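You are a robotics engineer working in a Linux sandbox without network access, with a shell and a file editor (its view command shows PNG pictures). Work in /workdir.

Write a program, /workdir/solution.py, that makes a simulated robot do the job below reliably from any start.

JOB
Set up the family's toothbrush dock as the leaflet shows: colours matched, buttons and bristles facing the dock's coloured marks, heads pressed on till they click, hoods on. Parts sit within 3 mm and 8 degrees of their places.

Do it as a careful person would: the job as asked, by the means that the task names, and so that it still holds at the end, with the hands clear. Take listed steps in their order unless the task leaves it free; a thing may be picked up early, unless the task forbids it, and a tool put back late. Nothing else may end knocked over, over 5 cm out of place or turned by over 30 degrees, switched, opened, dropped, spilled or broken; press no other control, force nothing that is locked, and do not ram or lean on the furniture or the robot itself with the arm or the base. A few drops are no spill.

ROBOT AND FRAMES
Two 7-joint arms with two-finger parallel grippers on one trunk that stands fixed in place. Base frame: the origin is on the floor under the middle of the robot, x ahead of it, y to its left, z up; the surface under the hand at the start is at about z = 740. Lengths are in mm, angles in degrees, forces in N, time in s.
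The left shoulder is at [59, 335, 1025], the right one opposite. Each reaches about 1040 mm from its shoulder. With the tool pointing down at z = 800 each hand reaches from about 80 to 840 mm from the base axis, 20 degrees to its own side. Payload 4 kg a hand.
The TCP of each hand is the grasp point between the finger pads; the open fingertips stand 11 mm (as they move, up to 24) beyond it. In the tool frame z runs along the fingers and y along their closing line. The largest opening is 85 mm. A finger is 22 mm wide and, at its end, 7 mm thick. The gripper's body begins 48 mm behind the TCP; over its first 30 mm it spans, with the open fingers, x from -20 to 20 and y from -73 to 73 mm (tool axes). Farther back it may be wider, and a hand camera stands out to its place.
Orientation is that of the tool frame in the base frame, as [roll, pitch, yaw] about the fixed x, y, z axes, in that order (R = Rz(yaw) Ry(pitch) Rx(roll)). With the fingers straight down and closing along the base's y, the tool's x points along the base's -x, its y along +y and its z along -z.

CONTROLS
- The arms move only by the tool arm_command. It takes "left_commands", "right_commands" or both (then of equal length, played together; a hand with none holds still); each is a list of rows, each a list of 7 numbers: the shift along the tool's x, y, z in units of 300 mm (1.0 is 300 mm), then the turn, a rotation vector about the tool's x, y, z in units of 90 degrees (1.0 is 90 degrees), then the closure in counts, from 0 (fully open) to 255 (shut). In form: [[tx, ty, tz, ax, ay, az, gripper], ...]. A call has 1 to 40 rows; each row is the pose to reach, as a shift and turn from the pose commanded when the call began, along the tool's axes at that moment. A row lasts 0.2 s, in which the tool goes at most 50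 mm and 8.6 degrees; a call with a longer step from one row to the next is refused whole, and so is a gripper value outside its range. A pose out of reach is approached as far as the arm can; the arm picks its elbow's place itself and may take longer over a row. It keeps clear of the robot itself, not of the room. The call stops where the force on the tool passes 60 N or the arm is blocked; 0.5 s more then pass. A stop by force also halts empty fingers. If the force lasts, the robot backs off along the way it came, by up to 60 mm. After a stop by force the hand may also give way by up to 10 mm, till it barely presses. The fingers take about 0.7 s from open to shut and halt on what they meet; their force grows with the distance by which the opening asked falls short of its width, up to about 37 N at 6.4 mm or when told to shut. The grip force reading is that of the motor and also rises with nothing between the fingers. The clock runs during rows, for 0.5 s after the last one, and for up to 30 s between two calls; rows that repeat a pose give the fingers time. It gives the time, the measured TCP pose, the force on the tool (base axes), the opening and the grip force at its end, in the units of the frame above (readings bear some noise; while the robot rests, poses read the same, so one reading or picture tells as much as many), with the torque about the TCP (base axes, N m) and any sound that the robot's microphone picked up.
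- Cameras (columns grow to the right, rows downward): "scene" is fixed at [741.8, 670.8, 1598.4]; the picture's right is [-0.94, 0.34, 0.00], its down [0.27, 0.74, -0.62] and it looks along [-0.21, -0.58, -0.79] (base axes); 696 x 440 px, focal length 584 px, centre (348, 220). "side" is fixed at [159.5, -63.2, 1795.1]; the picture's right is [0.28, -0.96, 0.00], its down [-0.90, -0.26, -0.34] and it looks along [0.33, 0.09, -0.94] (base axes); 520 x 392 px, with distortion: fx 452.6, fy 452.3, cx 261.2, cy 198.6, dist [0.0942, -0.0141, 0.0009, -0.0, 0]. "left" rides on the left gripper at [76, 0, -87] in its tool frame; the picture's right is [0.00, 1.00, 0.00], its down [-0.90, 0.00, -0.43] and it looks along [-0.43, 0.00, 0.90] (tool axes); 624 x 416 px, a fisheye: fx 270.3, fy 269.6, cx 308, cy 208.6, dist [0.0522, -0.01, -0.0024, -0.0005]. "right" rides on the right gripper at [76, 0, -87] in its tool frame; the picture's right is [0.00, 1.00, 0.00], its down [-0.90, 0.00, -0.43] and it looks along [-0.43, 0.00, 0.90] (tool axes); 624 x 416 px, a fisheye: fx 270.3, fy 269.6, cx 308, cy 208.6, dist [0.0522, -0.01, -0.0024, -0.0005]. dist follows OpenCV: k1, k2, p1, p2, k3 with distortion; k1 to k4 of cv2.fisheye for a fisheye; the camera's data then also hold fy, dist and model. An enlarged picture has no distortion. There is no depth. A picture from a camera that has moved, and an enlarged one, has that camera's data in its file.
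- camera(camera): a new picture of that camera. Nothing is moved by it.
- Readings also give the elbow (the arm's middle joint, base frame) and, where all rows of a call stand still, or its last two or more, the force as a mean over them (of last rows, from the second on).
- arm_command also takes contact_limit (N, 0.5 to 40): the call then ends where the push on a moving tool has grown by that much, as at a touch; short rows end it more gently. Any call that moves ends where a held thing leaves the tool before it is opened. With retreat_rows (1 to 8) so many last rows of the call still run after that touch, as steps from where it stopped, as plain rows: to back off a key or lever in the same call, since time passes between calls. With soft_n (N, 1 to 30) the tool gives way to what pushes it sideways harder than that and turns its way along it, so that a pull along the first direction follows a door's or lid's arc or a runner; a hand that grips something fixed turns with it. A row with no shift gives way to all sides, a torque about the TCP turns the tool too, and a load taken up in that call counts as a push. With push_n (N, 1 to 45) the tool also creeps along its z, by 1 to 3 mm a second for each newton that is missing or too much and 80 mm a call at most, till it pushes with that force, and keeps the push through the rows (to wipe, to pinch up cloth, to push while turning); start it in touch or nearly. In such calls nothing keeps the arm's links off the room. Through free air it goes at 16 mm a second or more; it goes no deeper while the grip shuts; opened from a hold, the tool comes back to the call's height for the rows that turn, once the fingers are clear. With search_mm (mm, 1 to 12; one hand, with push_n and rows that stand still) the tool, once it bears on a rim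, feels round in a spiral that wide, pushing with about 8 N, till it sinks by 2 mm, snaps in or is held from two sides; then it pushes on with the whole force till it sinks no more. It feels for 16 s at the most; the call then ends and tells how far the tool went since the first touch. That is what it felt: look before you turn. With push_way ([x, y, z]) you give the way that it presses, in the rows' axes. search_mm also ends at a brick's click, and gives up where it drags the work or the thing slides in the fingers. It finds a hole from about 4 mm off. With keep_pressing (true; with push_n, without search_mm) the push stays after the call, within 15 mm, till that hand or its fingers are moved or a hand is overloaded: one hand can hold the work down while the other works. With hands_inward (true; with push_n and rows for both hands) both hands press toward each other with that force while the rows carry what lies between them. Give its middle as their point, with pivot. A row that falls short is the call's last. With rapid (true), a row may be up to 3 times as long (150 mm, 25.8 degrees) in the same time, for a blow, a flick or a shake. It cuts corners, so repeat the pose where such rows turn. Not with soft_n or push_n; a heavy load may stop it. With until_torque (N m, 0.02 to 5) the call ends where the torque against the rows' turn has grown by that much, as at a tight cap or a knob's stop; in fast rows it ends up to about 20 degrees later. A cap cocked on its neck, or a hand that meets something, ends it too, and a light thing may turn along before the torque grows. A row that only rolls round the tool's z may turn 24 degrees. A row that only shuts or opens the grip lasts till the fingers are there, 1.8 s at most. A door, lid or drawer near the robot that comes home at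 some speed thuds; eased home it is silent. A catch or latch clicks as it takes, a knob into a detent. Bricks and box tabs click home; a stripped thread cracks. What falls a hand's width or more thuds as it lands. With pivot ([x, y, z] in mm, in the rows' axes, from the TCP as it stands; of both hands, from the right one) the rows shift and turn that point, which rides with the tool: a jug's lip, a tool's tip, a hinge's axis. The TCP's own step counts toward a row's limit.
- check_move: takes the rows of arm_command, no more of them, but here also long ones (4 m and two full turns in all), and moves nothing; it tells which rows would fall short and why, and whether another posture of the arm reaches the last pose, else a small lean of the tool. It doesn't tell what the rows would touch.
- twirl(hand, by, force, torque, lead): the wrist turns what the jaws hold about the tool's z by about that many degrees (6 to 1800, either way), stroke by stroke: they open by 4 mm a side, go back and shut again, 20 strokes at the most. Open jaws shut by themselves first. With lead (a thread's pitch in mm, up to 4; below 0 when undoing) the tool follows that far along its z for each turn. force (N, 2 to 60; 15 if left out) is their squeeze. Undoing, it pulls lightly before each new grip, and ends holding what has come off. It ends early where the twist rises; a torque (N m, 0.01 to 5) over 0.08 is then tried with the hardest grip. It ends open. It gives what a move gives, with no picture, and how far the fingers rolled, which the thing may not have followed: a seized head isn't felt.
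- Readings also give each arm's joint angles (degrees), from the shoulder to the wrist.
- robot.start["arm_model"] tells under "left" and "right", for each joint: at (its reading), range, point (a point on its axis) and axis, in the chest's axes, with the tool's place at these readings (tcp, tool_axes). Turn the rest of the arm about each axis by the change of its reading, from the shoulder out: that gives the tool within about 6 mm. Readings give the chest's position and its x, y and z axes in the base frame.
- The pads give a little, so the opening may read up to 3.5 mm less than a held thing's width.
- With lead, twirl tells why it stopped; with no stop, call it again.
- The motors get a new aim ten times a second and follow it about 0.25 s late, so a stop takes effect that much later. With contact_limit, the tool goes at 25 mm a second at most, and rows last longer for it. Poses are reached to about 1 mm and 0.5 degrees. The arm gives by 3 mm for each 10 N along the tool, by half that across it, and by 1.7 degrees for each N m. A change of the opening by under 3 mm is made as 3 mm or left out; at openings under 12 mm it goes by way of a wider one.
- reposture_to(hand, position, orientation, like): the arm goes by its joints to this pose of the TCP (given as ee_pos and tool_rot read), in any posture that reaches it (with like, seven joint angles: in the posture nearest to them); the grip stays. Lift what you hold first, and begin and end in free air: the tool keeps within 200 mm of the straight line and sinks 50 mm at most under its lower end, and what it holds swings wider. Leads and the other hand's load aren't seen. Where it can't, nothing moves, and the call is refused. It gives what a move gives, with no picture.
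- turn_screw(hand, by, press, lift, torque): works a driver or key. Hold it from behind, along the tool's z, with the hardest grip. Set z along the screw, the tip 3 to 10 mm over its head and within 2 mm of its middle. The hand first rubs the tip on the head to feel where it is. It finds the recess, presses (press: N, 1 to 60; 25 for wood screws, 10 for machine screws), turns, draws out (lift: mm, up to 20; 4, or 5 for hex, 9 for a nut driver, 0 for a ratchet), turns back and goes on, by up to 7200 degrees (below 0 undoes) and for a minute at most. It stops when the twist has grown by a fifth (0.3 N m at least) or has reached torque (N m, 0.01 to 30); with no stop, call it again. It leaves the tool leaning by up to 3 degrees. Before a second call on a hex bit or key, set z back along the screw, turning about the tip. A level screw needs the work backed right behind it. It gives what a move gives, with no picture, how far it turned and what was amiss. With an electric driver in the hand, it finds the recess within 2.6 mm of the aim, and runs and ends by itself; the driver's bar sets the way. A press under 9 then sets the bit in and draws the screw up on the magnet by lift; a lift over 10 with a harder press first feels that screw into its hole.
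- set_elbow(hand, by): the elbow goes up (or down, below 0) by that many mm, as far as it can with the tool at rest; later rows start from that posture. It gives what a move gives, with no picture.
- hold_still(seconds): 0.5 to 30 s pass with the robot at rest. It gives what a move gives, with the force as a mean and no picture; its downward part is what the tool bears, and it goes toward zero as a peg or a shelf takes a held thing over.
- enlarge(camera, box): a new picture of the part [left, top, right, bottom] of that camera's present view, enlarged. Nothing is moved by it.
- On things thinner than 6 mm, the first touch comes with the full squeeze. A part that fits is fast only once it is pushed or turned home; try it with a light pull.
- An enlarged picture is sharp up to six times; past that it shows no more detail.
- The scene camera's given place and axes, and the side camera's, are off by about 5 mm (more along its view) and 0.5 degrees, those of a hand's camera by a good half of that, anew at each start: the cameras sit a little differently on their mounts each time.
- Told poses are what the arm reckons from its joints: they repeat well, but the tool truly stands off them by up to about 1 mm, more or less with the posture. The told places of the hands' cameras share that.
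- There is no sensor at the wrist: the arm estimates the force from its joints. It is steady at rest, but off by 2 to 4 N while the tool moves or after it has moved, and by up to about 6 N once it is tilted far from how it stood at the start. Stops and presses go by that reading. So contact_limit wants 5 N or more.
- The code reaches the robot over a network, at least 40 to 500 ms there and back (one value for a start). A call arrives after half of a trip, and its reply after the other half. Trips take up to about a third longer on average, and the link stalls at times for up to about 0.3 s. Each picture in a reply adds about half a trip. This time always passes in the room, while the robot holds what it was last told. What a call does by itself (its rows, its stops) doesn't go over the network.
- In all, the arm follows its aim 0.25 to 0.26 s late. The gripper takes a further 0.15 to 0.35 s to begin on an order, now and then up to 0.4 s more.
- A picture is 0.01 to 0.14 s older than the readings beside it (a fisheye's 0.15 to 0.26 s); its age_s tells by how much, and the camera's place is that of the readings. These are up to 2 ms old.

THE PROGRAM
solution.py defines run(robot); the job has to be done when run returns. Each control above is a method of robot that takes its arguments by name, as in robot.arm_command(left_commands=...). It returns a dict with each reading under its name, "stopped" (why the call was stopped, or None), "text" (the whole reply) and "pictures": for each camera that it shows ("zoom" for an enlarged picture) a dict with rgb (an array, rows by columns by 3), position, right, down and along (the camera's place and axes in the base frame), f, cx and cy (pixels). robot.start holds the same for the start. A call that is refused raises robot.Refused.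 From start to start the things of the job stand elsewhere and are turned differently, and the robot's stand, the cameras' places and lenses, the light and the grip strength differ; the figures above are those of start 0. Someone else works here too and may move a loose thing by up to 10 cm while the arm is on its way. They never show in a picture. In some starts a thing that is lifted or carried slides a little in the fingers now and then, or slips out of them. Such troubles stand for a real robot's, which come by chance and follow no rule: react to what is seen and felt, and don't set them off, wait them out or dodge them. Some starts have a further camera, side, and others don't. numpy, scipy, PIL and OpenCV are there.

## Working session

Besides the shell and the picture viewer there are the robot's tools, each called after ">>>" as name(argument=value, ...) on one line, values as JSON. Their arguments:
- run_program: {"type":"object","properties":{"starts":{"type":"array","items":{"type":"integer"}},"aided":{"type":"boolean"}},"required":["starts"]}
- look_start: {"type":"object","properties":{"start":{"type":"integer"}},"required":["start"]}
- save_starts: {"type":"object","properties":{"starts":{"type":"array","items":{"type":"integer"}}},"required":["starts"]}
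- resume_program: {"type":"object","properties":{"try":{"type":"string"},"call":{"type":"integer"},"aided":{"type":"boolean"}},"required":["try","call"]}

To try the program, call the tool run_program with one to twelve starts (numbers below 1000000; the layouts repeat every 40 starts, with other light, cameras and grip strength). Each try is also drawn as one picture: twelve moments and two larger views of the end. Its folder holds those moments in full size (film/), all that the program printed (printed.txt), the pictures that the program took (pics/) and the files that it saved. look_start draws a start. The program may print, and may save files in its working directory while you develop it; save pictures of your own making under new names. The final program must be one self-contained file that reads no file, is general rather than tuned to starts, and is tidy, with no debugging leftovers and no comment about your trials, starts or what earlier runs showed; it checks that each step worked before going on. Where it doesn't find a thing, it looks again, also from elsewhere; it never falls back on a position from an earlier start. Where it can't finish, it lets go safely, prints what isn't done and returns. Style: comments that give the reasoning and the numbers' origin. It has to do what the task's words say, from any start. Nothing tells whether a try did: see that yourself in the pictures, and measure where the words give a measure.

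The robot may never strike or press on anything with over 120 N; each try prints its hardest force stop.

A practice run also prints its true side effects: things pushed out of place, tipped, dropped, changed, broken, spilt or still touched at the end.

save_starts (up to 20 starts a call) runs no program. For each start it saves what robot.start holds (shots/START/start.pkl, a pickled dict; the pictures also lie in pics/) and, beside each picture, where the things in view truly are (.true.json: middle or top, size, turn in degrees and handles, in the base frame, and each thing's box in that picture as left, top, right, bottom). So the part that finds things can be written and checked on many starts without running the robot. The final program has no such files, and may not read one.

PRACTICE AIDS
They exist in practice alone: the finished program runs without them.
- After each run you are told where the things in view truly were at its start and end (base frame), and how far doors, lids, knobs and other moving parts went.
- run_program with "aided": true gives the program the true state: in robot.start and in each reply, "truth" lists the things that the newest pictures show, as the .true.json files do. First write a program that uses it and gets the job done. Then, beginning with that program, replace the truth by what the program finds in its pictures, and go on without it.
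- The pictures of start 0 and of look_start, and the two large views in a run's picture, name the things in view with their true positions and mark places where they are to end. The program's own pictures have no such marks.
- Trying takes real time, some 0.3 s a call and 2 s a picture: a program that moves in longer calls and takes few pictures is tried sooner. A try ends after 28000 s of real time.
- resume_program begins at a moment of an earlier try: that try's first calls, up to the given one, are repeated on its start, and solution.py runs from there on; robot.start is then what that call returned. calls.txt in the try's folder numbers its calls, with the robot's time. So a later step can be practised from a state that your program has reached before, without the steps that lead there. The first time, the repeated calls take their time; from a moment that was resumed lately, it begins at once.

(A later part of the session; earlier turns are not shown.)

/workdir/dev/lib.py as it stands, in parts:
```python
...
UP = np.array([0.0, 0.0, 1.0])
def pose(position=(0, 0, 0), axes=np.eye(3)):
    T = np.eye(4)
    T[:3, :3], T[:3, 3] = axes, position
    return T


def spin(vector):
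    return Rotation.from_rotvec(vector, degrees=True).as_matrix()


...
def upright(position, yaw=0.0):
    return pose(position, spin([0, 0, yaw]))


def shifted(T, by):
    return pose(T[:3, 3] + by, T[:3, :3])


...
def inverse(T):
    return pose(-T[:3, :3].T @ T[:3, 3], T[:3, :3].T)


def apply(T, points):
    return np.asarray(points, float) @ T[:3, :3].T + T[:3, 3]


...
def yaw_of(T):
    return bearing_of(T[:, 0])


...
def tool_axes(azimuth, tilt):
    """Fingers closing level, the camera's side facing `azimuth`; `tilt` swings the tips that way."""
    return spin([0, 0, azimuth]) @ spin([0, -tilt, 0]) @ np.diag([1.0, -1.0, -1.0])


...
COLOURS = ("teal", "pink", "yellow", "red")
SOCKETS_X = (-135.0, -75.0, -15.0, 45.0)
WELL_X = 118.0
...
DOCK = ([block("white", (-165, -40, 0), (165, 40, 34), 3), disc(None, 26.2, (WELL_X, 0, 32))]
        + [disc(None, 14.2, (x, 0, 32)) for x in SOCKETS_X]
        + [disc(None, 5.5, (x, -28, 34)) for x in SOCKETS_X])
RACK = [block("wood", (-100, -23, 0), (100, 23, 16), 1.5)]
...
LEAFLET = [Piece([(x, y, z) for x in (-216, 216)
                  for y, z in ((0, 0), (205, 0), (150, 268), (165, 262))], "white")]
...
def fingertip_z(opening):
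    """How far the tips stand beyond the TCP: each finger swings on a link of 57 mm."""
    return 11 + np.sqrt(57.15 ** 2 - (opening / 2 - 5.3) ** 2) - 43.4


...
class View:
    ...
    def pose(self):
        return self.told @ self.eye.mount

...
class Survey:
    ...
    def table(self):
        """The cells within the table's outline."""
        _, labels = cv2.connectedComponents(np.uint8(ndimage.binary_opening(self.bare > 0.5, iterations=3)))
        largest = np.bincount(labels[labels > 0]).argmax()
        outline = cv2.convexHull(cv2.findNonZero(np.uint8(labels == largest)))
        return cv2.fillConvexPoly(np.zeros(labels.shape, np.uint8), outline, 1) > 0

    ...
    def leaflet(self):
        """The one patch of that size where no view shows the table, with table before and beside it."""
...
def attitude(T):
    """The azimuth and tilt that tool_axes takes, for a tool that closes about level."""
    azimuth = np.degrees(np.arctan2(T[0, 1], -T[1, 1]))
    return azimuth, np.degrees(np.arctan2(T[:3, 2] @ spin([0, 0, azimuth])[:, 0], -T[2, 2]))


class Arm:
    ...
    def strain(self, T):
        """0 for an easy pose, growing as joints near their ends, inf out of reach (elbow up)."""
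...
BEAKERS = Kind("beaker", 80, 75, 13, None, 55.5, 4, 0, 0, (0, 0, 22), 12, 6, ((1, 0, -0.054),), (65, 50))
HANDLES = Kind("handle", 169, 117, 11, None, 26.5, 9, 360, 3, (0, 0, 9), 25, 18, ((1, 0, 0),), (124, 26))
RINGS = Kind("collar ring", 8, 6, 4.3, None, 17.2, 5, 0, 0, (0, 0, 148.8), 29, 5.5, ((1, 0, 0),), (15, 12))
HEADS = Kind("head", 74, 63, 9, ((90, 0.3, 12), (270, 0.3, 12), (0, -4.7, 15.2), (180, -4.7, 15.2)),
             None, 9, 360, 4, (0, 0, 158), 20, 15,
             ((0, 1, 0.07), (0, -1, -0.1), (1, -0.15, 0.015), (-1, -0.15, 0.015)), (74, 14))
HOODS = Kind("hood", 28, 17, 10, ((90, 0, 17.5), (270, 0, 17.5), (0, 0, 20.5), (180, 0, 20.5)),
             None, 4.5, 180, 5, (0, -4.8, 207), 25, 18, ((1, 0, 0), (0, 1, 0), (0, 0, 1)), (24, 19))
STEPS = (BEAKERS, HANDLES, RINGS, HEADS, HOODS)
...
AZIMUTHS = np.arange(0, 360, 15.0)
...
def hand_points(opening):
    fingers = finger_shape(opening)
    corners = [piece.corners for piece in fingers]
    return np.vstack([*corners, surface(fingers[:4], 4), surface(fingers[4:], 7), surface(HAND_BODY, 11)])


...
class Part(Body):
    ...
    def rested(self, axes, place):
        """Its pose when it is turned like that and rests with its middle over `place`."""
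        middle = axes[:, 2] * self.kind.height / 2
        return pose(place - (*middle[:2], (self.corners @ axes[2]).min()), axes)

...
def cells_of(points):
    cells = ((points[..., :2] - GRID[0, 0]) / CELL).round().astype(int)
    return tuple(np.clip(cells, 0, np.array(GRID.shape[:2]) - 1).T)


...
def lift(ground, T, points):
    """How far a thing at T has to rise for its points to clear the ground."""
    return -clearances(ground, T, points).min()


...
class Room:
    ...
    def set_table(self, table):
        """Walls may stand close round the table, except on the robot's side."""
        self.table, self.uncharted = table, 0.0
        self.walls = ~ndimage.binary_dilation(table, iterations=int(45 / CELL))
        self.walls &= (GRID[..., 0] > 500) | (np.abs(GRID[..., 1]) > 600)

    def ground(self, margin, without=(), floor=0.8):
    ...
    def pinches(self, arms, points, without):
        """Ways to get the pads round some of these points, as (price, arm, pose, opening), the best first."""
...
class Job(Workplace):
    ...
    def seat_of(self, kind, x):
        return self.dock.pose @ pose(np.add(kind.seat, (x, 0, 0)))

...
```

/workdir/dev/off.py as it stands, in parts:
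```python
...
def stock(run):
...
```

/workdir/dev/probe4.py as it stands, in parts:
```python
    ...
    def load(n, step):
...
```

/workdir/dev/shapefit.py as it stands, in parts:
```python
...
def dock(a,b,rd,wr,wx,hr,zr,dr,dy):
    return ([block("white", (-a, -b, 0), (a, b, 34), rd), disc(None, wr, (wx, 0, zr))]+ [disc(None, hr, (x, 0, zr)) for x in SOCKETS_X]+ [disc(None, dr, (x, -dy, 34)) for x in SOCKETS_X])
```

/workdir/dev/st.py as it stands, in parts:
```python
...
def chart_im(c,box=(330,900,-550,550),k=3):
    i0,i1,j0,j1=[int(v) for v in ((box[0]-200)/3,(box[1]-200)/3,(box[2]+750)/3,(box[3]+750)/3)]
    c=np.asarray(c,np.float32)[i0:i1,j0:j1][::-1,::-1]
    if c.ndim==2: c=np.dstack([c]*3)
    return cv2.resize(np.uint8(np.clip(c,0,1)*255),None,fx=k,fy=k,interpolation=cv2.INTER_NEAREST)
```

```bash
cd /workdir && cat dev/src/10_shapes.py && sed -n 80,106p dev/src/00_head.py && cat dev/src/40_arm.py
```

```text
# ---------------------------------------------------------------------------------------------
# Shapes. A shape is a list of convex pieces. Its origin is the middle of its foot, z is up and
# its front (marks, button, bristles) faces -y. Sizes are measured from enlarged pictures.
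# ---------------------------------------------------------------------------------------------


class Piece:
    """A convex solid or, with `facing`, a flat mark that shows from that side only."""

    def __init__(self, corners, paint, facing=None):
        self.corners, self.paint, self.facing = np.asarray(corners, float), paint, facing
        if facing is None:
            self.planes = np.unique(ConvexHull(self.corners).equations.round(5), axis=0)

    def surface(self, spacing):
        """Points all over it, at most `spacing` apart."""
        points = []
        for corners in self.corners[ConvexHull(self.corners).simplices]:
            n = int(np.linalg.norm(corners - np.roll(corners, 1, axis=0), axis=1).max() / spacing) + 1
            mix = np.array([(i, j, n - i - j) for i in range(n + 1) for j in range(n + 1 - i)]) / n
            points.append(mix @ corners)
        return np.vstack(points)

    def skin(self):
        """Enough points to draw it by. A fisheye bends long edges, so their ends alone won't do."""
        return self.surface(25) if np.ptp(self.corners, axis=0).max() > 90 else self.corners

    def entry(self, eye, points, grow):
        """Share of the way from `eye` to each point at which that ray enters; inf if it misses."""
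        room = grow - self.planes[:, 3] - self.planes[:, :3] @ eye
        rate = (points - eye) @ self.planes[:, :3].T
        share = room / np.where(np.abs(rate) < 1e-9, 1e-9, rate)
        enter = np.where(rate < 0, share, -np.inf).max(axis=1)
        leave = np.where(rate < 0, np.inf, share).min(axis=1)
        return np.where((enter < leave) & (leave > 0), enter, np.inf)


def circle(radius, centre=(0, 0, 0), corners=32):
    a = np.linspace(0, 2 * np.pi, corners, endpoint=False)
    return np.stack([radius * np.cos(a), radius * np.sin(a), 0 * a], axis=1) + centre


def lathe(paint, *profile):
    """A turned piece from (radius, height) pairs."""
    return Piece(np.vstack([circle(r, (0, 0, z)) for r, z in profile]), paint)


def block(paint, low, high, rounding=0.0):
    low, high = np.add(low, rounding), np.subtract(high, rounding)
    ways = np.array([w for w in itertools.product((0, 1), repeat=3) if any(w)], float)
    corners = [np.where(np.array(side) > 0, high, low) + rounding * unit(ways) * side
               for side in itertools.product((-1, 1), repeat=3)]
    return Piece(np.unique(np.vstack(corners), axis=0), paint)


def disc(paint, radius, centre, facing=UP):
    rim = circle(radius) if facing[2] else circle(radius)[:, [0, 2, 1]]
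    return Piece(rim + centre, paint, np.array(facing, float))


def moved(shape, T):
    return [Piece(apply(T, p.corners), p.paint, None if p.facing is None else T[:3, :3] @ p.facing)
            for p in shape]


def solids(shape):
    return [p for p in shape if p.facing is None]


TABLE_Z = 740.0
COLOURS = ("teal", "pink", "yellow", "red")
SOCKETS_X = (-135.0, -75.0, -15.0, 45.0)
WELL_X = 118.0
GAPS_X = (-105.0, -45.0, 15.0, 74.5)  # midway between the things that stand in the dock
PEGS_X = (-75.0, -25.0, 25.0, 75.0)
FRONT = (0, -1, 0)

DOCK = ([block("white", (-165, -40, 0), (165, 40, 34), 3), disc(None, 26.2, (WELL_X, 0, 32))]
        + [disc(None, 14.2, (x, 0, 32)) for x in SOCKETS_X]
        + [disc(None, 5.5, (x, -28, 34)) for x in SOCKETS_X])
RACK = [block("wood", (-100, -23, 0), (100, 23, 16), 1.5)]
# The leaflet is a board that leans back over its base plate; its origin is under the front edge.
LEAFLET = [Piece([(x, y, z) for x in (-216, 216)
                  for y, z in ((0, 0), (205, 0), (150, 268), (165, 262))], "white")]
BEAKER = [lathe("beaker", (22.5, 0), (24, 2), (28.15, 79.3), (27.65, 80)), disc(None, 25, (0, 0, 80))]
HEAD = [lathe("white", (7, 0), (7, 14), (3.5, 35.7)), lathe("white", (3.5, 35.7), (3.1, 52)),
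        block("white", (-6, -2.2, 50), (6, 2.9, 74), 2.1),
        block("white", (-4.6, -12.3, 52), (4.6, -1, 71.7), 0.8)]
HEAD += [Piece([(x + side, y, 71.8) for side in (-0.45, 0.45) for y in (-12, -2.6)], "dark", UP)
         for x in (-1.72, 1.72)]  # the gaps between the tufts
HOOD = [block("purple", (-8.75, -10.25, 0), (8.75, 10.25, 28), 2),
        Piece([(x, y, 0) for x in (-7.25, 7.25) for y in (-8.25, 8.25)], None, -UP)]
PANEL = [Piece([(x, -12.85, z) for x in (-4.5, 4.5) for z in (70, 110)], "white", np.array(FRONT)),
         disc("dark", 3.6, (0, -14, 100.6), FRONT)]
# Creases in a handle's top. Seen from the hand that holds it, they tell which way it leans.
CREASES = [disc(None, r, (0, 0, z)) for r, z in ((8.8, 139.8), (4.8, 147.8), (1.1, 168.8))]


def handle_shape(colour):
    return [lathe(colour, (12, 0), (13.55, 2), (13.55, 100), (12.8, 124.5)),
            lathe("white", (12.8, 124.5), (11.8, 134.8), (8.8, 139.8)),
            lathe("white", (4.8, 139.8), (4.8, 147.8), (3.8, 148.8)),
            lathe("steel", (2, 148.8), (2, 166.7), (1, 168.8))]


def ring_shape(colour):
    return [lathe(colour, (8.4, 0), (8.65, 0.3), (8.65, 7.5), (8.15, 8)), disc(None, 5.2, (0, 0, 7.3))]


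def fingertip_z(opening):
    """How far the tips stand beyond the TCP: each finger swings on a link of 57 mm."""
    return 11 + np.sqrt(57.15 ** 2 - (opening / 2 - 5.3) ** 2) - 43.4


def finger_shape(opening):
    """Both fingers with their linkages, in the tool frame."""
    tip, inner = fingertip_z(opening), opening / 2
    pad = [(11, inner, tip), (11, inner + 7, tip), (11, inner, tip - 38), (11, inner + 7, tip - 38)]
    back = [(7.5, inner + 7, tip - 2), (7.5, inner + 13, tip - 14), (7.5, inner + 7, tip - 38),
            (7.5, inner + 14, tip - 38)]
    link = [(13.5, inner, tip - 38), (13.5, inner + 17, tip - 36), (20, 6, -58), (20, 52 + inner / 2, -52),
            (20, 6, -80), (20, 52 + inner / 2, -80)]
    return [Piece([(sx * x, side * y, z) for x, y, z in corners for sx in (-1, 1)], "black")
            for corners in (pad, back, link) for side in (-1, 1)]


# Palm, cable box, camera, camera bracket and wrist, in the tool frame.
HAND_BODY = [block("black", (-20, -30, -80), (20, 30, -48)), lathe("black", (39, -72), (46, -150)),
             block("black", (-54, -27, -112), (-28, 27, -62)), block("black", (40, -24, -128), (102, 24, -74)),
             block("white", (30, -50, -178), (82, 50, -112)), lathe("white", (48, -150), (50, -350))]


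def unit(vector):
    return vector / np.maximum(np.linalg.norm(vector, axis=-1, keepdims=True), 1e-9)


def gap(A, B):
    """Distance and angle between two poses."""
    return np.linalg.norm(A[:3, 3] - B[:3, 3]), np.linalg.norm(spin_vector(A[:3, :3].T @ B[:3, :3]))


def between(A, B, share):
    turn = spin(share * spin_vector(A[:3, :3].T @ B[:3, :3]))
    return pose(A[:3, 3] + share * (B[:3, 3] - A[:3, 3]), A[:3, :3] @ turn)


def grid_of(*lines):
    return [np.array(point, float) for point in itertools.product(*lines)]


def on_axis(T, *heights):
    return apply(T, np.outer(heights, UP))


def tool_axes(azimuth, tilt):
    """Fingers closing level, the camera's side facing `azimuth`; `tilt` swings the tips that way."""
    return spin([0, 0, azimuth]) @ spin([0, -tilt, 0]) @ np.diag([1.0, -1.0, -1.0])


# ---------------------------------------------------------------------------------------------
# One arm with its gripper and camera
# ---------------------------------------------------------------------------------------------

UPPER_ARM, FOREARM, WRIST_TO_TCP = 421.0, 314.6, 309.5  # from robot.start["arm_model"]
CAMERA = pose((76, 0, -87), spin([0, -25.45, 0]) @ spin([0, 0, 90]))  # in the tool frame
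PARK = np.array([400.0, 480.0, 1030.0])  # the left hand's; the right one's is its mirror image


class Setback(Exception):
    """A step didn't work out; the job looks at things again and tries anew."""


def beyond(value, limit, scale):
    return (max(value - limit, 0) / scale) ** 2


def attitude(T):
    """The azimuth and tilt that tool_axes takes, for a tool that closes about level."""
    azimuth = np.degrees(np.arctan2(T[0, 1], -T[1, 1]))
    return azimuth, np.degrees(np.arctan2(T[:3, 2] @ spin([0, 0, azimuth])[:, 0], -T[2, 2]))


class Arm:
    def __init__(self, robot, side):
        self.robot, self.side, self.sign = robot, side, 1 if side == "left" else -1
        self.shoulder = np.array([60, 330 * self.sign, robot.start["chest position"][2]])
        self.park = pose(PARK * (1, self.sign, 1), tool_axes(0, 0))
        self.eye = Eye()
        self.lens = View(robot.start["pictures"][side], self.eye)
        # The told camera and the told tool differ by a slowly changing shift of about 1 mm. All
        # poses here go by the camera, since it does the measuring.
        self.shift = np.zeros(3)
        self.read(robot.start)
        self.shift = (self.lens.told @ inverse(CAMERA))[:3, 3] - self.pose[:3, 3]
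        self.commanded = self.reading
        self.asked_opening = self.opening
        self.load = self.held = None  # the thing in the fingers, and its pose in the tool frame
        self.shunned = []  # poses that proved out of reach or otherwise bad

    def read(self, reply):
        axes = Rotation.from_euler("xyz", reply[self.side + "_tool_rot"], degrees=True).as_matrix()
        self.reading = pose(reply[self.side + "_ee_pos"], axes)
        self.opening = reply[self.side + "_grip_width"]
        self.joints = np.array(reply[self.side + "_joint angles"])
        self.force = np.array(reply[self.side + "_wrist_force"])

    @property
    def pose(self):
        return shifted(self.reading, self.shift)

    @property
    def aim(self):
        """The pose last commanded, from which the next rows count."""
        return shifted(self.commanded, self.shift)

    @property
    def flipped(self):
        """Whether the wrist or the shoulder has passed through straight and come out bent the other
        way. One of its joints then ends just where the hand is needed most."""
        return self.joints[5] < 0 or (self.joints[1] < 0 and abs(self.joints[0]) > 60)

    def wrist(self, T):
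        return T[:3, 3] - WRIST_TO_TCP * T[:3, 2] - self.shoulder

    def strain(self, T):
        """0 for an easy pose, growing as joints near their ends, inf out of reach (elbow up)."""
        wrist = self.wrist(T)
        span = np.linalg.norm(wrist)
        other_arm = np.linspace(self.shoulder[:2], PARK[:2] * (1, self.sign), 4) * (1, -1)  # when parked
        room = min(np.linalg.norm(p[:2] - other_arm, axis=1).min() for p in (T[:3, 3], wrist + self.shoulder))
        if not 290 < span < 725 or room < 240 or wrist[0] < 60:
            return np.inf
        if any(np.abs(T[:3, 3] - S[:3, 3]).max() < 20 and gap(T, S)[1] < 12 for S in self.shunned):
            return np.inf
        out = wrist / span
        normal = unit(np.cross(UP, out))
        along = (UPPER_ARM ** 2 - FOREARM ** 2 + span ** 2) / (2 * span)
        elbow = along * out + np.sqrt(UPPER_ARM ** 2 - along ** 2) * np.cross(out, normal)
        forearm = (wrist - elbow) / FOREARM
        hinge = unit(np.cross(forearm, T[:3, 2]))
        rise, twist, bend, roll = np.degrees(np.arccos(np.clip(
            [elbow @ np.cross(normal, UP) / UPPER_ARM, hinge @ normal, forearm @ T[:3, 2], -hinge @ T[:3, 1]],
            -1, 1)))
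        if bend > 114 or twist > 130 or roll > 168:  # the wrist's joints end at 117 and 175
            return np.inf
        return (beyond(span, 640, 40) + beyond(380, span, 45) + beyond(bend, 98, 8) + beyond(35, bend, 12)
                + beyond(twist, 70, 25) + beyond(roll, 115, 25) + beyond(rise, 80, 12) + beyond(330, room, 60))

    def rows(self, poses, opening):
        closure = int(round(np.interp(opening, (0, 18.5, 52, 85), (255, 200, 100, 0))))  # the gripper's counts
        rows, turn = [], np.zeros(3)
        for T in poses:
            step = inverse(self.aim) @ T
            short = spin_vector(step[:3, :3])
            # Past a half turn the same rotation vector has to go on growing, not flip over.
            turn = min(short, short - 360 * unit(short), key=lambda v, last=turn: np.linalg.norm(v - last))
            rows.append([*(step[:3, 3] / 300).tolist(), *(turn / 90).tolist(), closure])
        return {self.side + "_commands": rows}

    def can_follow(self, path):
        keep = np.unique(np.linspace(0, len(path) - 1, 40).round().astype(int))
        try:
            reply = self.robot.check_move(**self.rows([path[i] for i in keep], self.asked_opening))
        except self.robot.Refused:
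            return False
        return "fall short" not in reply["text"]

    def move(self, path, step=45.0, rest=2, **options):
        """Goes through the poses. Returns the last reply, whose "stopped" tells of an early end."""
        poses = [self.aim]
        for T in path:
            start, (distance, angle) = poses[-1], gap(poses[-1], T)
            count = int(max(distance / step, angle / 6.5)) + 1
            poses += [between(start, T, (i + 1) / count) for i in range(count)]
        poses = poses[1:] + poses[-1:] * rest
        while poses:
            # Rotation vectors wrap at a half turn, so one call stays well short of that.
            count = len(list(itertools.takewhile(lambda T: gap(self.aim, T)[1] < 120, poses[:40])))
            part, poses = poses[:count], poses[count:]
            before = self.aim
            reply = self.robot.arm_command(**self.rows(part, self.asked_opening), **options)
            self.read(reply)
            distance, angle = gap(part[-1], self.pose)
            if options and distance > 1.2 and not reply["stopped"]:
                trust = 0.0  # the tool is held back by what it presses on, and the command stands
            elif reply["stopped"] or distance > 2.5 or angle > 1.5 or gap(before, part[-1])[0] > 150:
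                trust = 1.0
            else:
                trust = 0.35  # the tool lands some 0.3 mm off its aim, anew each time
            self.commanded = shifted(between(part[-1], self.pose, trust), -self.shift)
            if reply["stopped"] or (poses and (distance > 25 or angle > 8)):
                break
        return reply

    def go(self, path, step=45.0):
        """A move through free air, which has to arrive."""
        reply = self.move(path, step)
        if not reply["stopped"] and 3 < gap(self.pose, path[-1])[0] < 25:  # the arm may lag, or its aim have drifted
            reply = self.move(path[-1:], step)
        self.check_load()
        distance, angle = gap(self.pose, path[-1])
        if reply["stopped"] or distance > 4 or angle > 2.5:
            self.shunned.append(path[-1])
            raise Setback(f"the {self.side} hand didn't get where it was sent")

    def feel(self, path, limit=7.0, step=3.0):
        """A slow move that ends at a touch. The force reading wanders by 4 N, hence the limit."""
        reply = self.move(path, step=step, rest=1, contact_limit=limit)
        self.ease()
        return reply

    def press(self, force):
        """Pushes down, harder step by step, till there is a click. Returns whether there was one."""
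        start, unloaded, peak = self.pose, self.force[2], 0.0
        for _ in range(14):
            push, drift = self.force[2] - unloaded, self.pose[:3, 3] - start[:3, 3]
            peak = max(peak, push)
            if peak >= force or drift[2] < -16:  # nothing has further than that to go
                break
            # The arm pushes with up to 3.3 N for each mm. It yields sideways and tips too, which is steered out.
            T = pose(self.aim[:3, 3] - drift * (1, 1, 0), start[:3, :3] @ self.pose[:3, :3].T @ self.aim[:3, :3])
            path = [shifted(T, -np.clip((force - push) / 3.3, 2, 6) * UP)]
            # Far out it is only 0.8 N for each mm, and a call can't end 30 mm short of its aim. There
            # each harder push is let up again within its call.
            if gap(path[0], self.pose)[0] > 28:
                peak = min(peak + 6, force)
                path = [between(self.pose, T, peak / max(push, 16))] * 2 + [T]
            reply = self.move(path, step=4, rest=1, contact_limit=28)
            if reply["stopped"] or reply.get("heard"):
                break
        self.ease()
        return bool(reply.get("heard"))

    def ease(self):
        """Takes the push off, so that the tool doesn't lunge when it comes free."""
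        if gap(self.pose, self.aim)[0] > 1.2:
            self.move([self.pose], step=12)

    def grip(self, opening):
        self.asked_opening = float(np.clip(opening, 0, 85))
        self.move([], rest=4)

    def raise_elbow(self):
        """The elbow drifts aside from move to move, and then the wrist's joints run out sooner."""
        if abs(self.joints[2]) > 25:
            with contextlib.suppress(self.robot.Refused):
                self.read(self.robot.set_elbow(hand=self.side, by=200))
                self.commanded = self.reading

    def reposture(self):
        """Brings the elbow up and bends shoulder and wrist the usual way, with the tool ending where it is."""
        angles = Rotation.from_matrix(self.reading[:3, :3]).as_euler("xyz", degrees=True)
        self.read(self.robot.reposture_to(hand=self.side, position=self.reading[:3, 3].tolist(),
                                          orientation=angles.tolist(), like=[0, 5, 0, 90, 0, 60, 0]))
        self.commanded = self.reading

    def check_load(self):
        """The fingers are asked to shut further than their load lets them, so a loss shows."""
        if self.load and self.opening < self.load.gripped_at - 2.5:
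            thing, self.load = self.load, None
            thing.lose(self.pose @ self.held)
            raise Setback(f"the {thing} slipped out of the fingers")

    def view_of(self, picture):
        tool = told_pose(picture) @ inverse(CAMERA)
        self.shift += 0.4 * (tool[:3, 3] - self.pose[:3, 3])
        return View(picture, self.eye, [(finger_shape(self.opening) + HAND_BODY[:1], tool)])

    def look(self):
        return self.view_of(self.robot.camera(camera=self.side)["pictures"][self.side])

    def zoom(self, points, border):
        """An enlarged picture that shows the points with `border` mm round them."""
        camera = self.pose @ CAMERA @ self.eye.mount
        pixels = self.lens.pixels(np.reshape(points, (-1, 3)), camera)
        nearest = np.linalg.norm(np.reshape(points, (-1, 3)) - camera[:3, 3], axis=1).min()
        size = np.array(self.lens.rgb.shape[1::-1])
        half = np.clip(np.ptp(pixels, axis=0).max() / 2 + border * self.lens.focal[0] / nearest, 40, 170)
        middle = np.clip((pixels.min(axis=0) + pixels.max(axis=0)) / 2, half, size - half)
        box = [int(v) for v in (*(middle - half), *(middle + half))]
        return self.view_of(self.robot.enlarge(camera=self.side, box=box)["pictures"]["zoom"])
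```

```bash
cd /workdir && ls runs | tail -14 && ls runs/058_start2682* | head && cat runs/058_start2682*/printed.txt | tail -30; cat dev/st.py | head -40; cat dev/hook52.py | head -60
```

```text
057_start2416
057_start2462
058_start2504
058_start2548
058_start2582
058_start2616
058_start2647
058_start2682
058_start2723
058_start2769
058_start2814
058_start2858
058_start2906
058_start2954
calls.txt
film
film.png
pics
printed.txt
solution.py
Setback: the beaker slipped out of the fingers.
Setback: the yellow collar ring slipped out of the fingers.
Setback: the yellow collar ring is out of the fingers' reach.
Setback: the yellow collar ring is out of the fingers' reach.
Setback: the yellow collar ring is out of the fingers' reach.
Setback: the yellow collar ring is out of the fingers' reach.
Setback: the yellow collar ring is out of the fingers' reach.
Setback: the yellow collar ring is out of the fingers' reach.
Setback: the yellow collar ring is out of the fingers' reach.
Setback: the yellow collar ring is out of the fingers' reach.
Setback: the yellow collar ring is out of the fingers' reach.
Not done: yellow's collar ring, yellow's head, red's head, pink's head, teal's head, yellow's hood, red's hood, pink's hood, teal's hood.
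"""offline job from a run's state"""
from dbg import *
import types
def fake(run,n):
    run=glob.glob(f'/workdir/runs/{run}*')[0]
    f=max(s for s in glob.glob(run+'/state*.pkl') if int(s[-8:-4])<=n); d=pickle.load(open(f,'rb'))
    st=pickle.load(open(glob.glob('/workdir/shots/*/start.pkl')[0],'rb'))
    s=Job(types.SimpleNamespace(start=st,Refused=KeyError))
    for a, v in zip(s.arms, d['arms']): a.eye.mount, a.eye.table_tint, a.shift, a.commanded, a.asked_opening = v
    s.room.set_table(np.unpackbits(d['table'])[:GRID[..., 0].size].reshape(GRID.shape[:2]) > 0); s.colours = d['colours']
    s.dock, s.rack, s.leaflet = [Body(nm, sh, v[0]) for nm, sh, v in zip(('dock','rack','leaflet'),(DOCK, RACK, LEAFLET), d['fixed'])]
    s.parts = []
    for k, c, T, more in d['parts']:
        s.parts.append(Part(STEPS[k], c, T)); vars(s.parts[-1]).update(more)
    s.room.bodies = [s.dock, s.leaflet, s.rack, *s.parts]; s.run=run
    return s
def wide(s,name):
    p=loadpic(f'{s.run}/pics/{name}.png'); arm=s.arms['left' in name]
    return View(p,arm.eye,[(finger_shape(85)+HAND_BODY[:1],told_pose(p)@inverse(CAMERA))])
def chart_im(c,box=(330,900,-550,550),k=3):
    i0,i1,j0,j1=[int(v) for v in ((box[0]-200)/3,(box[1]-200)/3,(box[2]+750)/3,(box[3]+750)/3)]
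    c=np.asarray(c,np.float32)[i0:i1,j0:j1][::-1,::-1]
    if c.ndim==2: c=np.dstack([c]*3)
    return cv2.resize(np.uint8(np.clip(c,0,1)*255),None,fx=k,fy=k,interpolation=cv2.INTER_NEAREST)
def _HOOK(job):
    a = job.arms[1]; a.commanded = a.reading; a.asked_opening = 3
    head = [p for p in job.stack(-135.0) if p.kind is HEADS][0]
    a.grip(22); a.move([shifted(a.aim, 50 * UP)], step=12)
    head.needs_press, head.checked = True, False
    for _ in range(3):
        try: job.check(head)
        except Setback as e: print(e)
        if head.checked: break
    print('checked', head.checked)
    job.press_on_top(head)   # already home: the whole force
    job.check(head)
    job.withdraw()
```

```bash
cd /workdir && sed -n 300,405p runs/058_start2682*/calls.txt | cut -c1-150
```

```text
300 609.5 s arm_command
301 611.7 s arm_command
302 612.0 s enlarge
303 614.5 s arm_command
304 615.7 s arm_command
305 616.1 s check_move
306 618.4 s arm_command
307 619.4 s check_move
308 623.0 s arm_command
309 623.4 s camera
310 624.3 s check_move
311 627.6 s arm_command
312 627.9 s camera
313 633.4 s arm_command
314 633.7 s check_move
315 639.1 s arm_command
316 639.4 s camera
317 641.1 s check_move
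318 645.5 s arm_command
319 645.8 s enlarge
320 652.0 s arm_command
321 652.4 s check_move
322 656.6 s arm_command
323 656.9 s enlarge
324 658.0 s check_move
325 660.8 s arm_command
326 661.1 s enlarge
327 667.3 s check_move
328 667.7 s check_move
329 672.9 s arm_command
330 673.3 s enlarge
331 676.1 s arm_command
332 678.1 s arm_command
333 678.4 s enlarge
334 681.3 s arm_command
335 682.5 s arm_command
336 682.9 s check_move
337 691.5 s arm_command
338 691.8 s enlarge
339 694.7 s arm_command
340 695.0 s enlarge
341 695.5 s enlarge
342 698.8 s arm_command
343 700.2 s arm_command
344 704.0 s arm_command
345 705.5 s arm_command
346 707.5 s arm_command
347 709.3 s arm_command
348 709.9 s check_move
349 713.0 s arm_command
350 713.3 s enlarge
351 714.5 s check_move
352 714.9 s check_move
353 719.7 s arm_command
354 720.0 s enlarge
355 722.8 s arm_command
356 724.8 s arm_command
357 725.1 s enlarge
358 727.5 s arm_command
359 728.8 s arm_command
360 729.1 s check_move
361 735.1 s arm_command
362 735.5 s enlarge
363 738.3 s arm_command
364 738.6 s enlarge
365 739.1 s enlarge
366 742.5 s arm_command
367 743.9 s arm_command
368 747.7 s arm_command
369 749.2 s arm_command
370 751.0 s arm_command
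371 752.8 s arm_command
372 753.4 s check_move
373 756.5 s arm_command
374 756.8 s enlarge
375 758.2 s check_move
376 758.6 s check_move
377 766.0 s arm_command
378 767.8 s arm_command
379 768.1 s enlarge
380 770.9 s arm_command
381 773.1 s arm_command
382 773.4 s enlarge
383 776.1 s arm_command
384 777.3 s arm_command
385 777.7 s check_move
386 786.5 s arm_command
387 788.3 s arm_command
388 788.6 s enlarge
389 791.4 s arm_command
390 791.8 s enlarge
391 792.2 s enlarge
392 795.4 s arm_command
393 796.8 s arm_command
394 800.7 s arm_command
395 802.1 s arm_command
396 804.1 s arm_command
397 805.9 s arm_command
398 806.5 s check_move
399 810.3 s arm_command
400 810.6 s enlarge
401 823.0 s arm_command
402 824.1 s set_elbow
```

```bash
cd /workdir/dev && cat > t_2682.py <<'EOF'
from off import *
import time
s=stock('058_start2682')
print('dock',s.dock.pose[:3,3].round(),yaw_of(s.dock.pose),'rack',s.rack.pose[:3,3].round(),yaw_of(s.rack.pose),'leaflet',s.leaflet.pose[:3,3].round(),yaw_of(s.leaflet.pose))
for p in s.parts: print(p,p.pose[:3,3].round(),p.lost)
pickle.dump(dict(table=s.room.table,fixed=[b.pose for b in (s.dock,s.rack,s.leaflet)],parts=[(STEPS.index(p.kind),p.colour,p.pose) for p in s.parts]),open('room2682.pkl','wb'))
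hs=[p for p in s.parts if p.kind is HANDLES]
for p,x in zip(hs,SOCKETS_X): p.pose=s.seat_of(HANDLES,x); p.socket=x
b=[p for p in s.parts if p.kind is BEAKERS][0]; b.pose=s.seat_of(BEAKERS,WELL_X)
g=s.room.ground(2.5)
cv2.imwrite('g2682.png',chart_im((g-740)/280))
EOF
python3 t_2682.py; ls /workdir/shots | wc -l; ls /workdir/runs | wc -l; df -h /workdir | tail -1; nproc; free -g
```

```text
dock [629. -15. 740.] 96.00000000000001 rack [ 521. -312.  740.] 100.0 leaflet [ 773. -384.  740.] -94.0
head [ 534. -386.  756.] False
head [ 525. -337.  756.] False
head [ 517. -287.  756.] False
head [ 508. -238.  756.] False
teal handle [686. 312. 740.] False
yellow handle [752. 228. 740.] False
red handle [542. 258. 740.] False
pink handle [479. 339. 740.] False
teal collar ring [530. -87. 740.] False
yellow collar ring [761.  69. 740.] False
red collar ring [506. 201. 740.] False
pink collar ring [776. 117. 740.] False
hood [494. -45. 740.] False
hood [530. 126. 740.] False
hood [ 542. -477.  740.] False
hood [ 488. -459.  740.] False
beaker [ 632. -405.  740.] False
20
148
/dev/vda        252G   11G   71G  14% /
2
               total        used        free      shared  buff/cache   available
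Mem:               3           0           3           0           0           3
Swap:              0           0           0
```

```bash
cd /workdir/dev && cat > t_2682b.py <<'EOF'
from off import *
import time
d=pickle.load(open('room2682.pkl','rb'))
st=pickle.load(open(glob.glob('/workdir/shots/*/start.pkl')[0],'rb'))
s=Job(types.SimpleNamespace(start=st,Refused=KeyError))
s.room.set_table(d['table'])
s.dock, s.rack, s.leaflet = map(Body, ("dock", "rack", "leaflet"), (DOCK, RACK, LEAFLET), d['fixed'])
s.dock.pose=upright((631,-14,740),-83)
s.parts=[Part(STEPS[k],c,T) for k,c,T in d['parts']]
s.room.bodies=[s.dock,s.leaflet,s.rack,*s.parts]
for p,x in zip([p for p in s.parts if p.kind is HANDLES],SOCKETS_X): p.pose=s.seat_of(HANDLES,x); p.socket=x
b=[p for p in s.parts if p.kind is BEAKERS][0]; b.pose=s.seat_of(BEAKERS,WELL_X)
rings=[p for p in s.parts if p.kind is RINGS]
ring=[p for p in rings if p.colour=='yellow'][0]
for p,x in zip(rings,SOCKETS_X):
    if p is not ring: p.pose=s.seat_of(RINGS,x); p.socket=x
for head in (-20,-10,0,10,20):
    axes=spin([0,0,7+head])@spin([0,90,0])
    ring.pose=ring.rested(axes,np.array([675,86,740.]))
    t=time.time()
    picks=s.room.picks(s.arms,ring)
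    pin=s.room.pinches(s.arms,apply(ring.pose,ring.points),[ring])
    print(head,len(picks),len(pin),[(round(w[0],1),w[1].side,np.round(attitude(w[2]))) for w in pin[:4]],round(time.time()-t,1))
g=s.room.ground(2.5)
cv2.imwrite('g2682.png',chart_im((g-740)/280))
EOF
python3 t_2682b.py
```

```text
-20 0 0 [] 1.4
-10 0 0 [] 0.6
0 0 0 [] 0.7
10 0 0 [] 0.6
20 0 0 [] 0.6
```

View /workdir/dev/g2682.png

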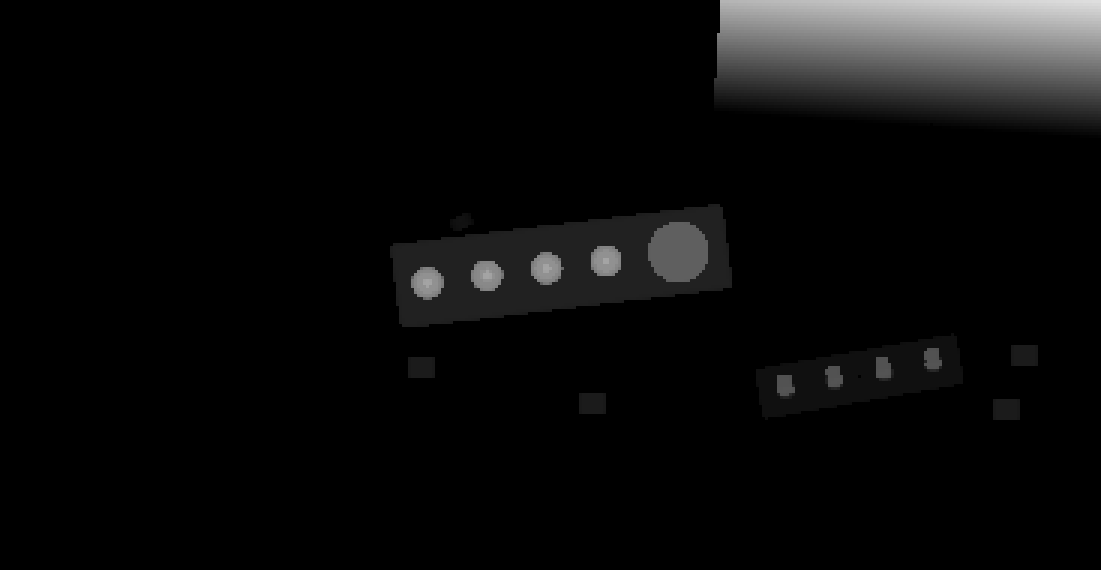

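```bash
cd /workdir/dev && cat > room.py <<'EOF'
from off import *
import time
def room(d,dock=None,stage='rings'):
    st=pickle.load(open(glob.glob('/workdir/shots/*/start.pkl')[0],'rb'))
    s=Job(types.SimpleNamespace(start=st,Refused=KeyError))
    s.room.set_table(d['table'])
    s.dock, s.rack, s.leaflet = map(Body, ("dock", "rack", "leaflet"), (DOCK, RACK, LEAFLET), d['fixed'])
    if dock is not None: s.dock.pose=dock
    s.parts=[Part(STEPS[k],c,T) for k,c,T in d['parts']]
    s.room.bodies=[s.dock,s.leaflet,s.rack,*s.parts]
    s.colours=dict(zip(SOCKETS_X,COLOURS))
    upto={'rings':RINGS,'heads':HEADS,'hoods':HOODS}[stage]
    for kind in STEPS[:STEPS.index(upto)+1]:
        ps=[p for p in s.parts if p.kind is kind]
        for p,x in zip(ps[1:] if kind is upto else ps,[WELL_X] if kind is BEAKERS else SOCKETS_X): p.pose=s.seat_of(kind,x); p.socket=x
    return s,[p for p in s.parts if p.kind is upto][0]
EOF
cat > t_2682c.py <<'EOF'
from room import *
s,ring=room(pickle.load(open('room2682.pkl','rb')),upright((631,-14,740),-83))
ring.pose=ring.rested(spin([0,0,7+15])@spin([0,90,0]),np.array([675,86,740.]))
pts=apply(ring.pose,ring.points); spot=pts.mean(0)
ground=s.room.ground(2.5,[ring],floor=1.5)
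tilts=(-38,-30,-22,-15,-8,0,5,10,15,20,30,38,46,54,62)
print('     ',' '.join(f'{t:4d}' for t in tilts))
for az in AZIMUTHS:
    p=(pts-spot)@spin([0,0,az]); sp=np.percentile(p[np.abs(p[:,0])<11,1],(0,100)); w=np.ptp(sp); row=[]
    for tilt in tilts:
        free=reach=False
        for aside in (-7,0,7):
            ax=tool_axes(az,tilt); T=pose(spot-ax@(aside,-sp.mean(),fingertip_z(w)),ax)
            T=shifted(T,max(lift(ground,T,hand_points(round(w+5)))+.1,0)*UP)
            x,_,z=apply(inverse(T),spot)
            f=z-fingertip_z(w)<2 and abs(x)<9
            r=any(a.strain(T)+a.strain(shifted(T,50*UP))<np.inf for a in s.arms)
            free|=f; reach|=f and r
        row.append('  OK' if reach else '   f' if free else '   .')
    print(f'{az:4.0f} ',' '.join(row),round(w,1))
EOF
python3 t_2682c.py
```

```text
       -38  -30  -22  -15   -8    0    5   10   15   20   30   38   46   54   62
   0     f    f    f    f   OK    .    .    .    .    .    .    .    .    .    . 18.7
  15     f    f    f    f   OK    .    .    .    .    .    .    .    .    .    . 18.0
  30     .    f    f    f   OK    .    .    .    .    .    .    .    .    .    . 18.1
  45     .    .    .    .    .    .    .    .    .    .    .    .    .    .    . 18.7
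  60     .    .    .    .    .    .    .    .    .    .    .    .    .    .    . 18.1
  75     .    .    .    .    .    .    .    .    .    .    .    .    .    .    . 16.2
  90     .    .    .    .    .    .    .    .    .    .    .    .    .    .    . 13.2
 105     .    .    .    .    .    .    .    .    .    .    .    .    .    .    . 9.4
 120     .    .    .    .    .    .    .    .    .    .    .    .    .    .    . 9.6
 135     .    .    .    .    .    .    .    .    .    .    .    .    .    .    . 13.4
 150     .    .    .    .    .    .    .    .    .    .    .    .    .    .    . 16.3
 165     .    .    .    .    .    .    .    .    .    .    f    .    .    f    f 18.1
 180     .    .    .    .    .    .    .    .    .    .    f    f    f    f    f 18.7
 195     .    .    .    .    .    .    .    .    .    .    f    f    f    f    f 18.0
 210     .    .    .    .    .    .    .    .    .    .    f    .    .    .    f 18.1
 225     .    .    .    .    .    .    .    .    .    .    .    .    .    .    . 18.7
 240     .    .    .    .    .    .    .    .    .    .    .    .    .    .    . 18.1
 255     .    .    .    .    .    .    .    .    .    .    .    .    .    .    . 16.2
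 270     .    .    .    .    .    .    .    .    .    .    .    .    .    .    . 13.2
 285     .    .    .    .    .    .    .    .    .    .    .    .    .    .    . 9.4
 300     .    .    .    .    .    .    .    .    .    .    .    .    .    .    . 9.6
 315     .    .    .    .    .    .    .    .    .    .    .    .    .    .    . 13.4
 330     .    .    .    .    .    .    .    .    .    .    .    .    .    .    . 16.3
 345     .    f    f    f    .    .    .    .    .    .    .    .    .    .    . 18.1
```

```bash
cd /workdir/dev && cat > mkrooms.py <<'EOF'
from off import *
import gc,sys
out={}
for run in sorted(glob.glob('/workdir/runs/058_*')):
    n=run.split('/')[-1]
    try: s=stock(n)
    except Exception as e: print(n,e); continue
    out[n]=dict(table=s.room.table,fixed=[b.pose for b in (s.dock,s.rack,s.leaflet)],parts=[(STEPS.index(p.kind),p.colour,p.pose) for p in s.parts])
    print(n,s.dock.pose[:2,3].round(),round(yaw_of(s.dock.pose)),flush=True)
    del s; gc.collect()
pickle.dump(out,open('rooms.pkl','wb'))
EOF
python3 mkrooms.py; python3 - <<'EOF'
import json,glob
for f in sorted(glob.glob('/workdir/shots/*/pics/000_scene.true.json')):
    d=json.load(open(f)); d=d if isinstance(d,list) else d.get('things',d)
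    print([ (t.get('name'),t.get('middle') or t.get('top'),t.get('turn')) for t in d if 'dock' in t.get('name','')][:1])
EOF
```

```text
058_start2504 [563. 147.] 68
058_start2548 [638. 129.] 176
058_start2582 [623. 120.] 174
058_start2616 [539. 102.] 90
058_start2647 [794. -69.] 74
058_start2682 [629. -15.] 96
058_start2723 [644. -21.] 90
058_start2769 [677. -57.] 90
058_start2814 [644. -24.] 18
058_start2858 [704.  42.] 90
058_start2906 [575. -42.] 82
058_start2954 [584. -63.] 82
[('toothbrush dock', None, None)]
[('toothbrush dock', None, None)]
[('toothbrush dock', None, None)]
[('toothbrush dock', None, None)]
[('toothbrush dock', None, None)]
[('toothbrush dock', None, None)]
[('toothbrush dock', None, None)]
[('toothbrush dock', None, None)]
[('toothbrush dock', None, None)]
[('toothbrush dock', None, None)]
[('toothbrush dock', None, None)]
[('toothbrush dock', None, None)]
[('toothbrush dock', None, None)]
[('toothbrush dock', None, None)]
[('toothbrush dock', None, None)]
[('toothbrush dock', None, None)]
[('toothbrush dock', None, None)]
[('toothbrush dock', None, None)]
[('toothbrush dock', None, None)]
[('toothbrush dock', None, None)]
```

```bash
cd /workdir/dev && cat > mc.py <<'EOF'
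from room import *
import sys
rooms=pickle.load(open('rooms.pkl','rb'))
def cases(half,n=14):
    for ri,(name,d) in enumerate(rooms.items()):
        if ri%2!=half: continue
        D=d['fixed'][0]; y=yaw_of(D)
        D=upright(D[:3,3],y-180 if 50<y<130 else y)
        for si,stage in enumerate(('rings','heads','hoods')):
            s,part=room(d,D,stage); rng=np.random.default_rng(ri*10+si); k=0
            ground=s.room.ground(0.5,[part],floor=0)
            while k<n:
                downs=[(0,0,-1)]*(part.kind is not HEADS)+list(part.kind.rests)
                di=rng.integers(len(downs)); az=rng.uniform(0,360)
                axes=spin([0,0,az])@Rotation.align_vectors([-UP],[downs[di]])[0].as_matrix()
                loc=np.array([rng.uniform(-185,130),rng.choice([-1,1])*rng.uniform(44,100),0])
                part.pose=part.rested(axes,apply(D,loc))
                if lift(ground,shifted(part.pose,UP),part.points)>0 or not s.room.table[cells_of(part.middle)]: continue
                k+=1
                yield name,stage,di,loc,s,part
if __name__=='__main__':
    res=[]
    for name,stage,di,loc,s,part in cases(int(sys.argv[1])):
        t=time.time()
        pin=s.room.pinches(s.arms,apply(part.pose,part.points),[part])
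        res.append((name,stage,di,loc,part.middle,len(pin),time.time()-t))
    pickle.dump(res,open(f'mc_{sys.argv[2]}_{sys.argv[1]}.pkl','wb'))
EOF
cat > mcs.py <<'EOF'
import pickle,sys,numpy as np,collections
r=sum((pickle.load(open(f'mc_{sys.argv[1]}_{h}.pkl','rb')) for h in (0,1)),[])
print(len(r),'none:',sum(x[5]==0 for x in r),'time',np.mean([x[6] for x in r]).round(2),np.max([x[6] for x in r]).round(1))
for st in 'rings','heads','hoods':
    print(st,[(lo,f"{sum(x[5]==0 for x in q)}/{len(q)}") for lo,hi in((44,52),(52,60),(60,70),(70,85),(85,100)) for q in [[x for x in r if x[1]==st and lo<=abs(x[3][1])<hi]]])
for n in sorted({x[0] for x in r}):
    print(n,[f"{sum(x[5]==0 for x in q)}/{len(q)}" for sg in(-1,1) for q in [[x for x in r if x[0]==n and x[3][1]*sg>0]]])
EOF
export OMP_NUM_THREADS=1 OPENBLAS_NUM_THREADS=1; (python3 mc.py 0 a & python3 mc.py 1 a; wait); python3 mcs.py a
```

```text
504 none: 41 time 1.52 5.1
rings [(44, '4/14'), (52, '5/33'), (60, '4/41'), (70, '2/41'), (85, '1/39')]
heads [(44, '0/5'), (52, '2/9'), (60, '0/17'), (70, '2/70'), (85, '3/67')]
hoods [(44, '1/3'), (52, '6/18'), (60, '6/36'), (70, '4/61'), (85, '1/50')]
058_start2504 ['0/18', '1/24']
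058_start2548 ['0/25', '1/17']
058_start2582 ['0/24', '0/18']
058_start2616 ['0/22', '0/20']
058_start2647 ['0/19', '17/23']
058_start2682 ['0/20', '3/22']
058_start2723 ['0/21', '4/21']
058_start2769 ['0/23', '3/19']
058_start2814 ['0/21', '0/21']
058_start2858 ['0/19', '11/23']
058_start2906 ['0/13', '0/29']
058_start2954 ['0/25', '1/17']
```

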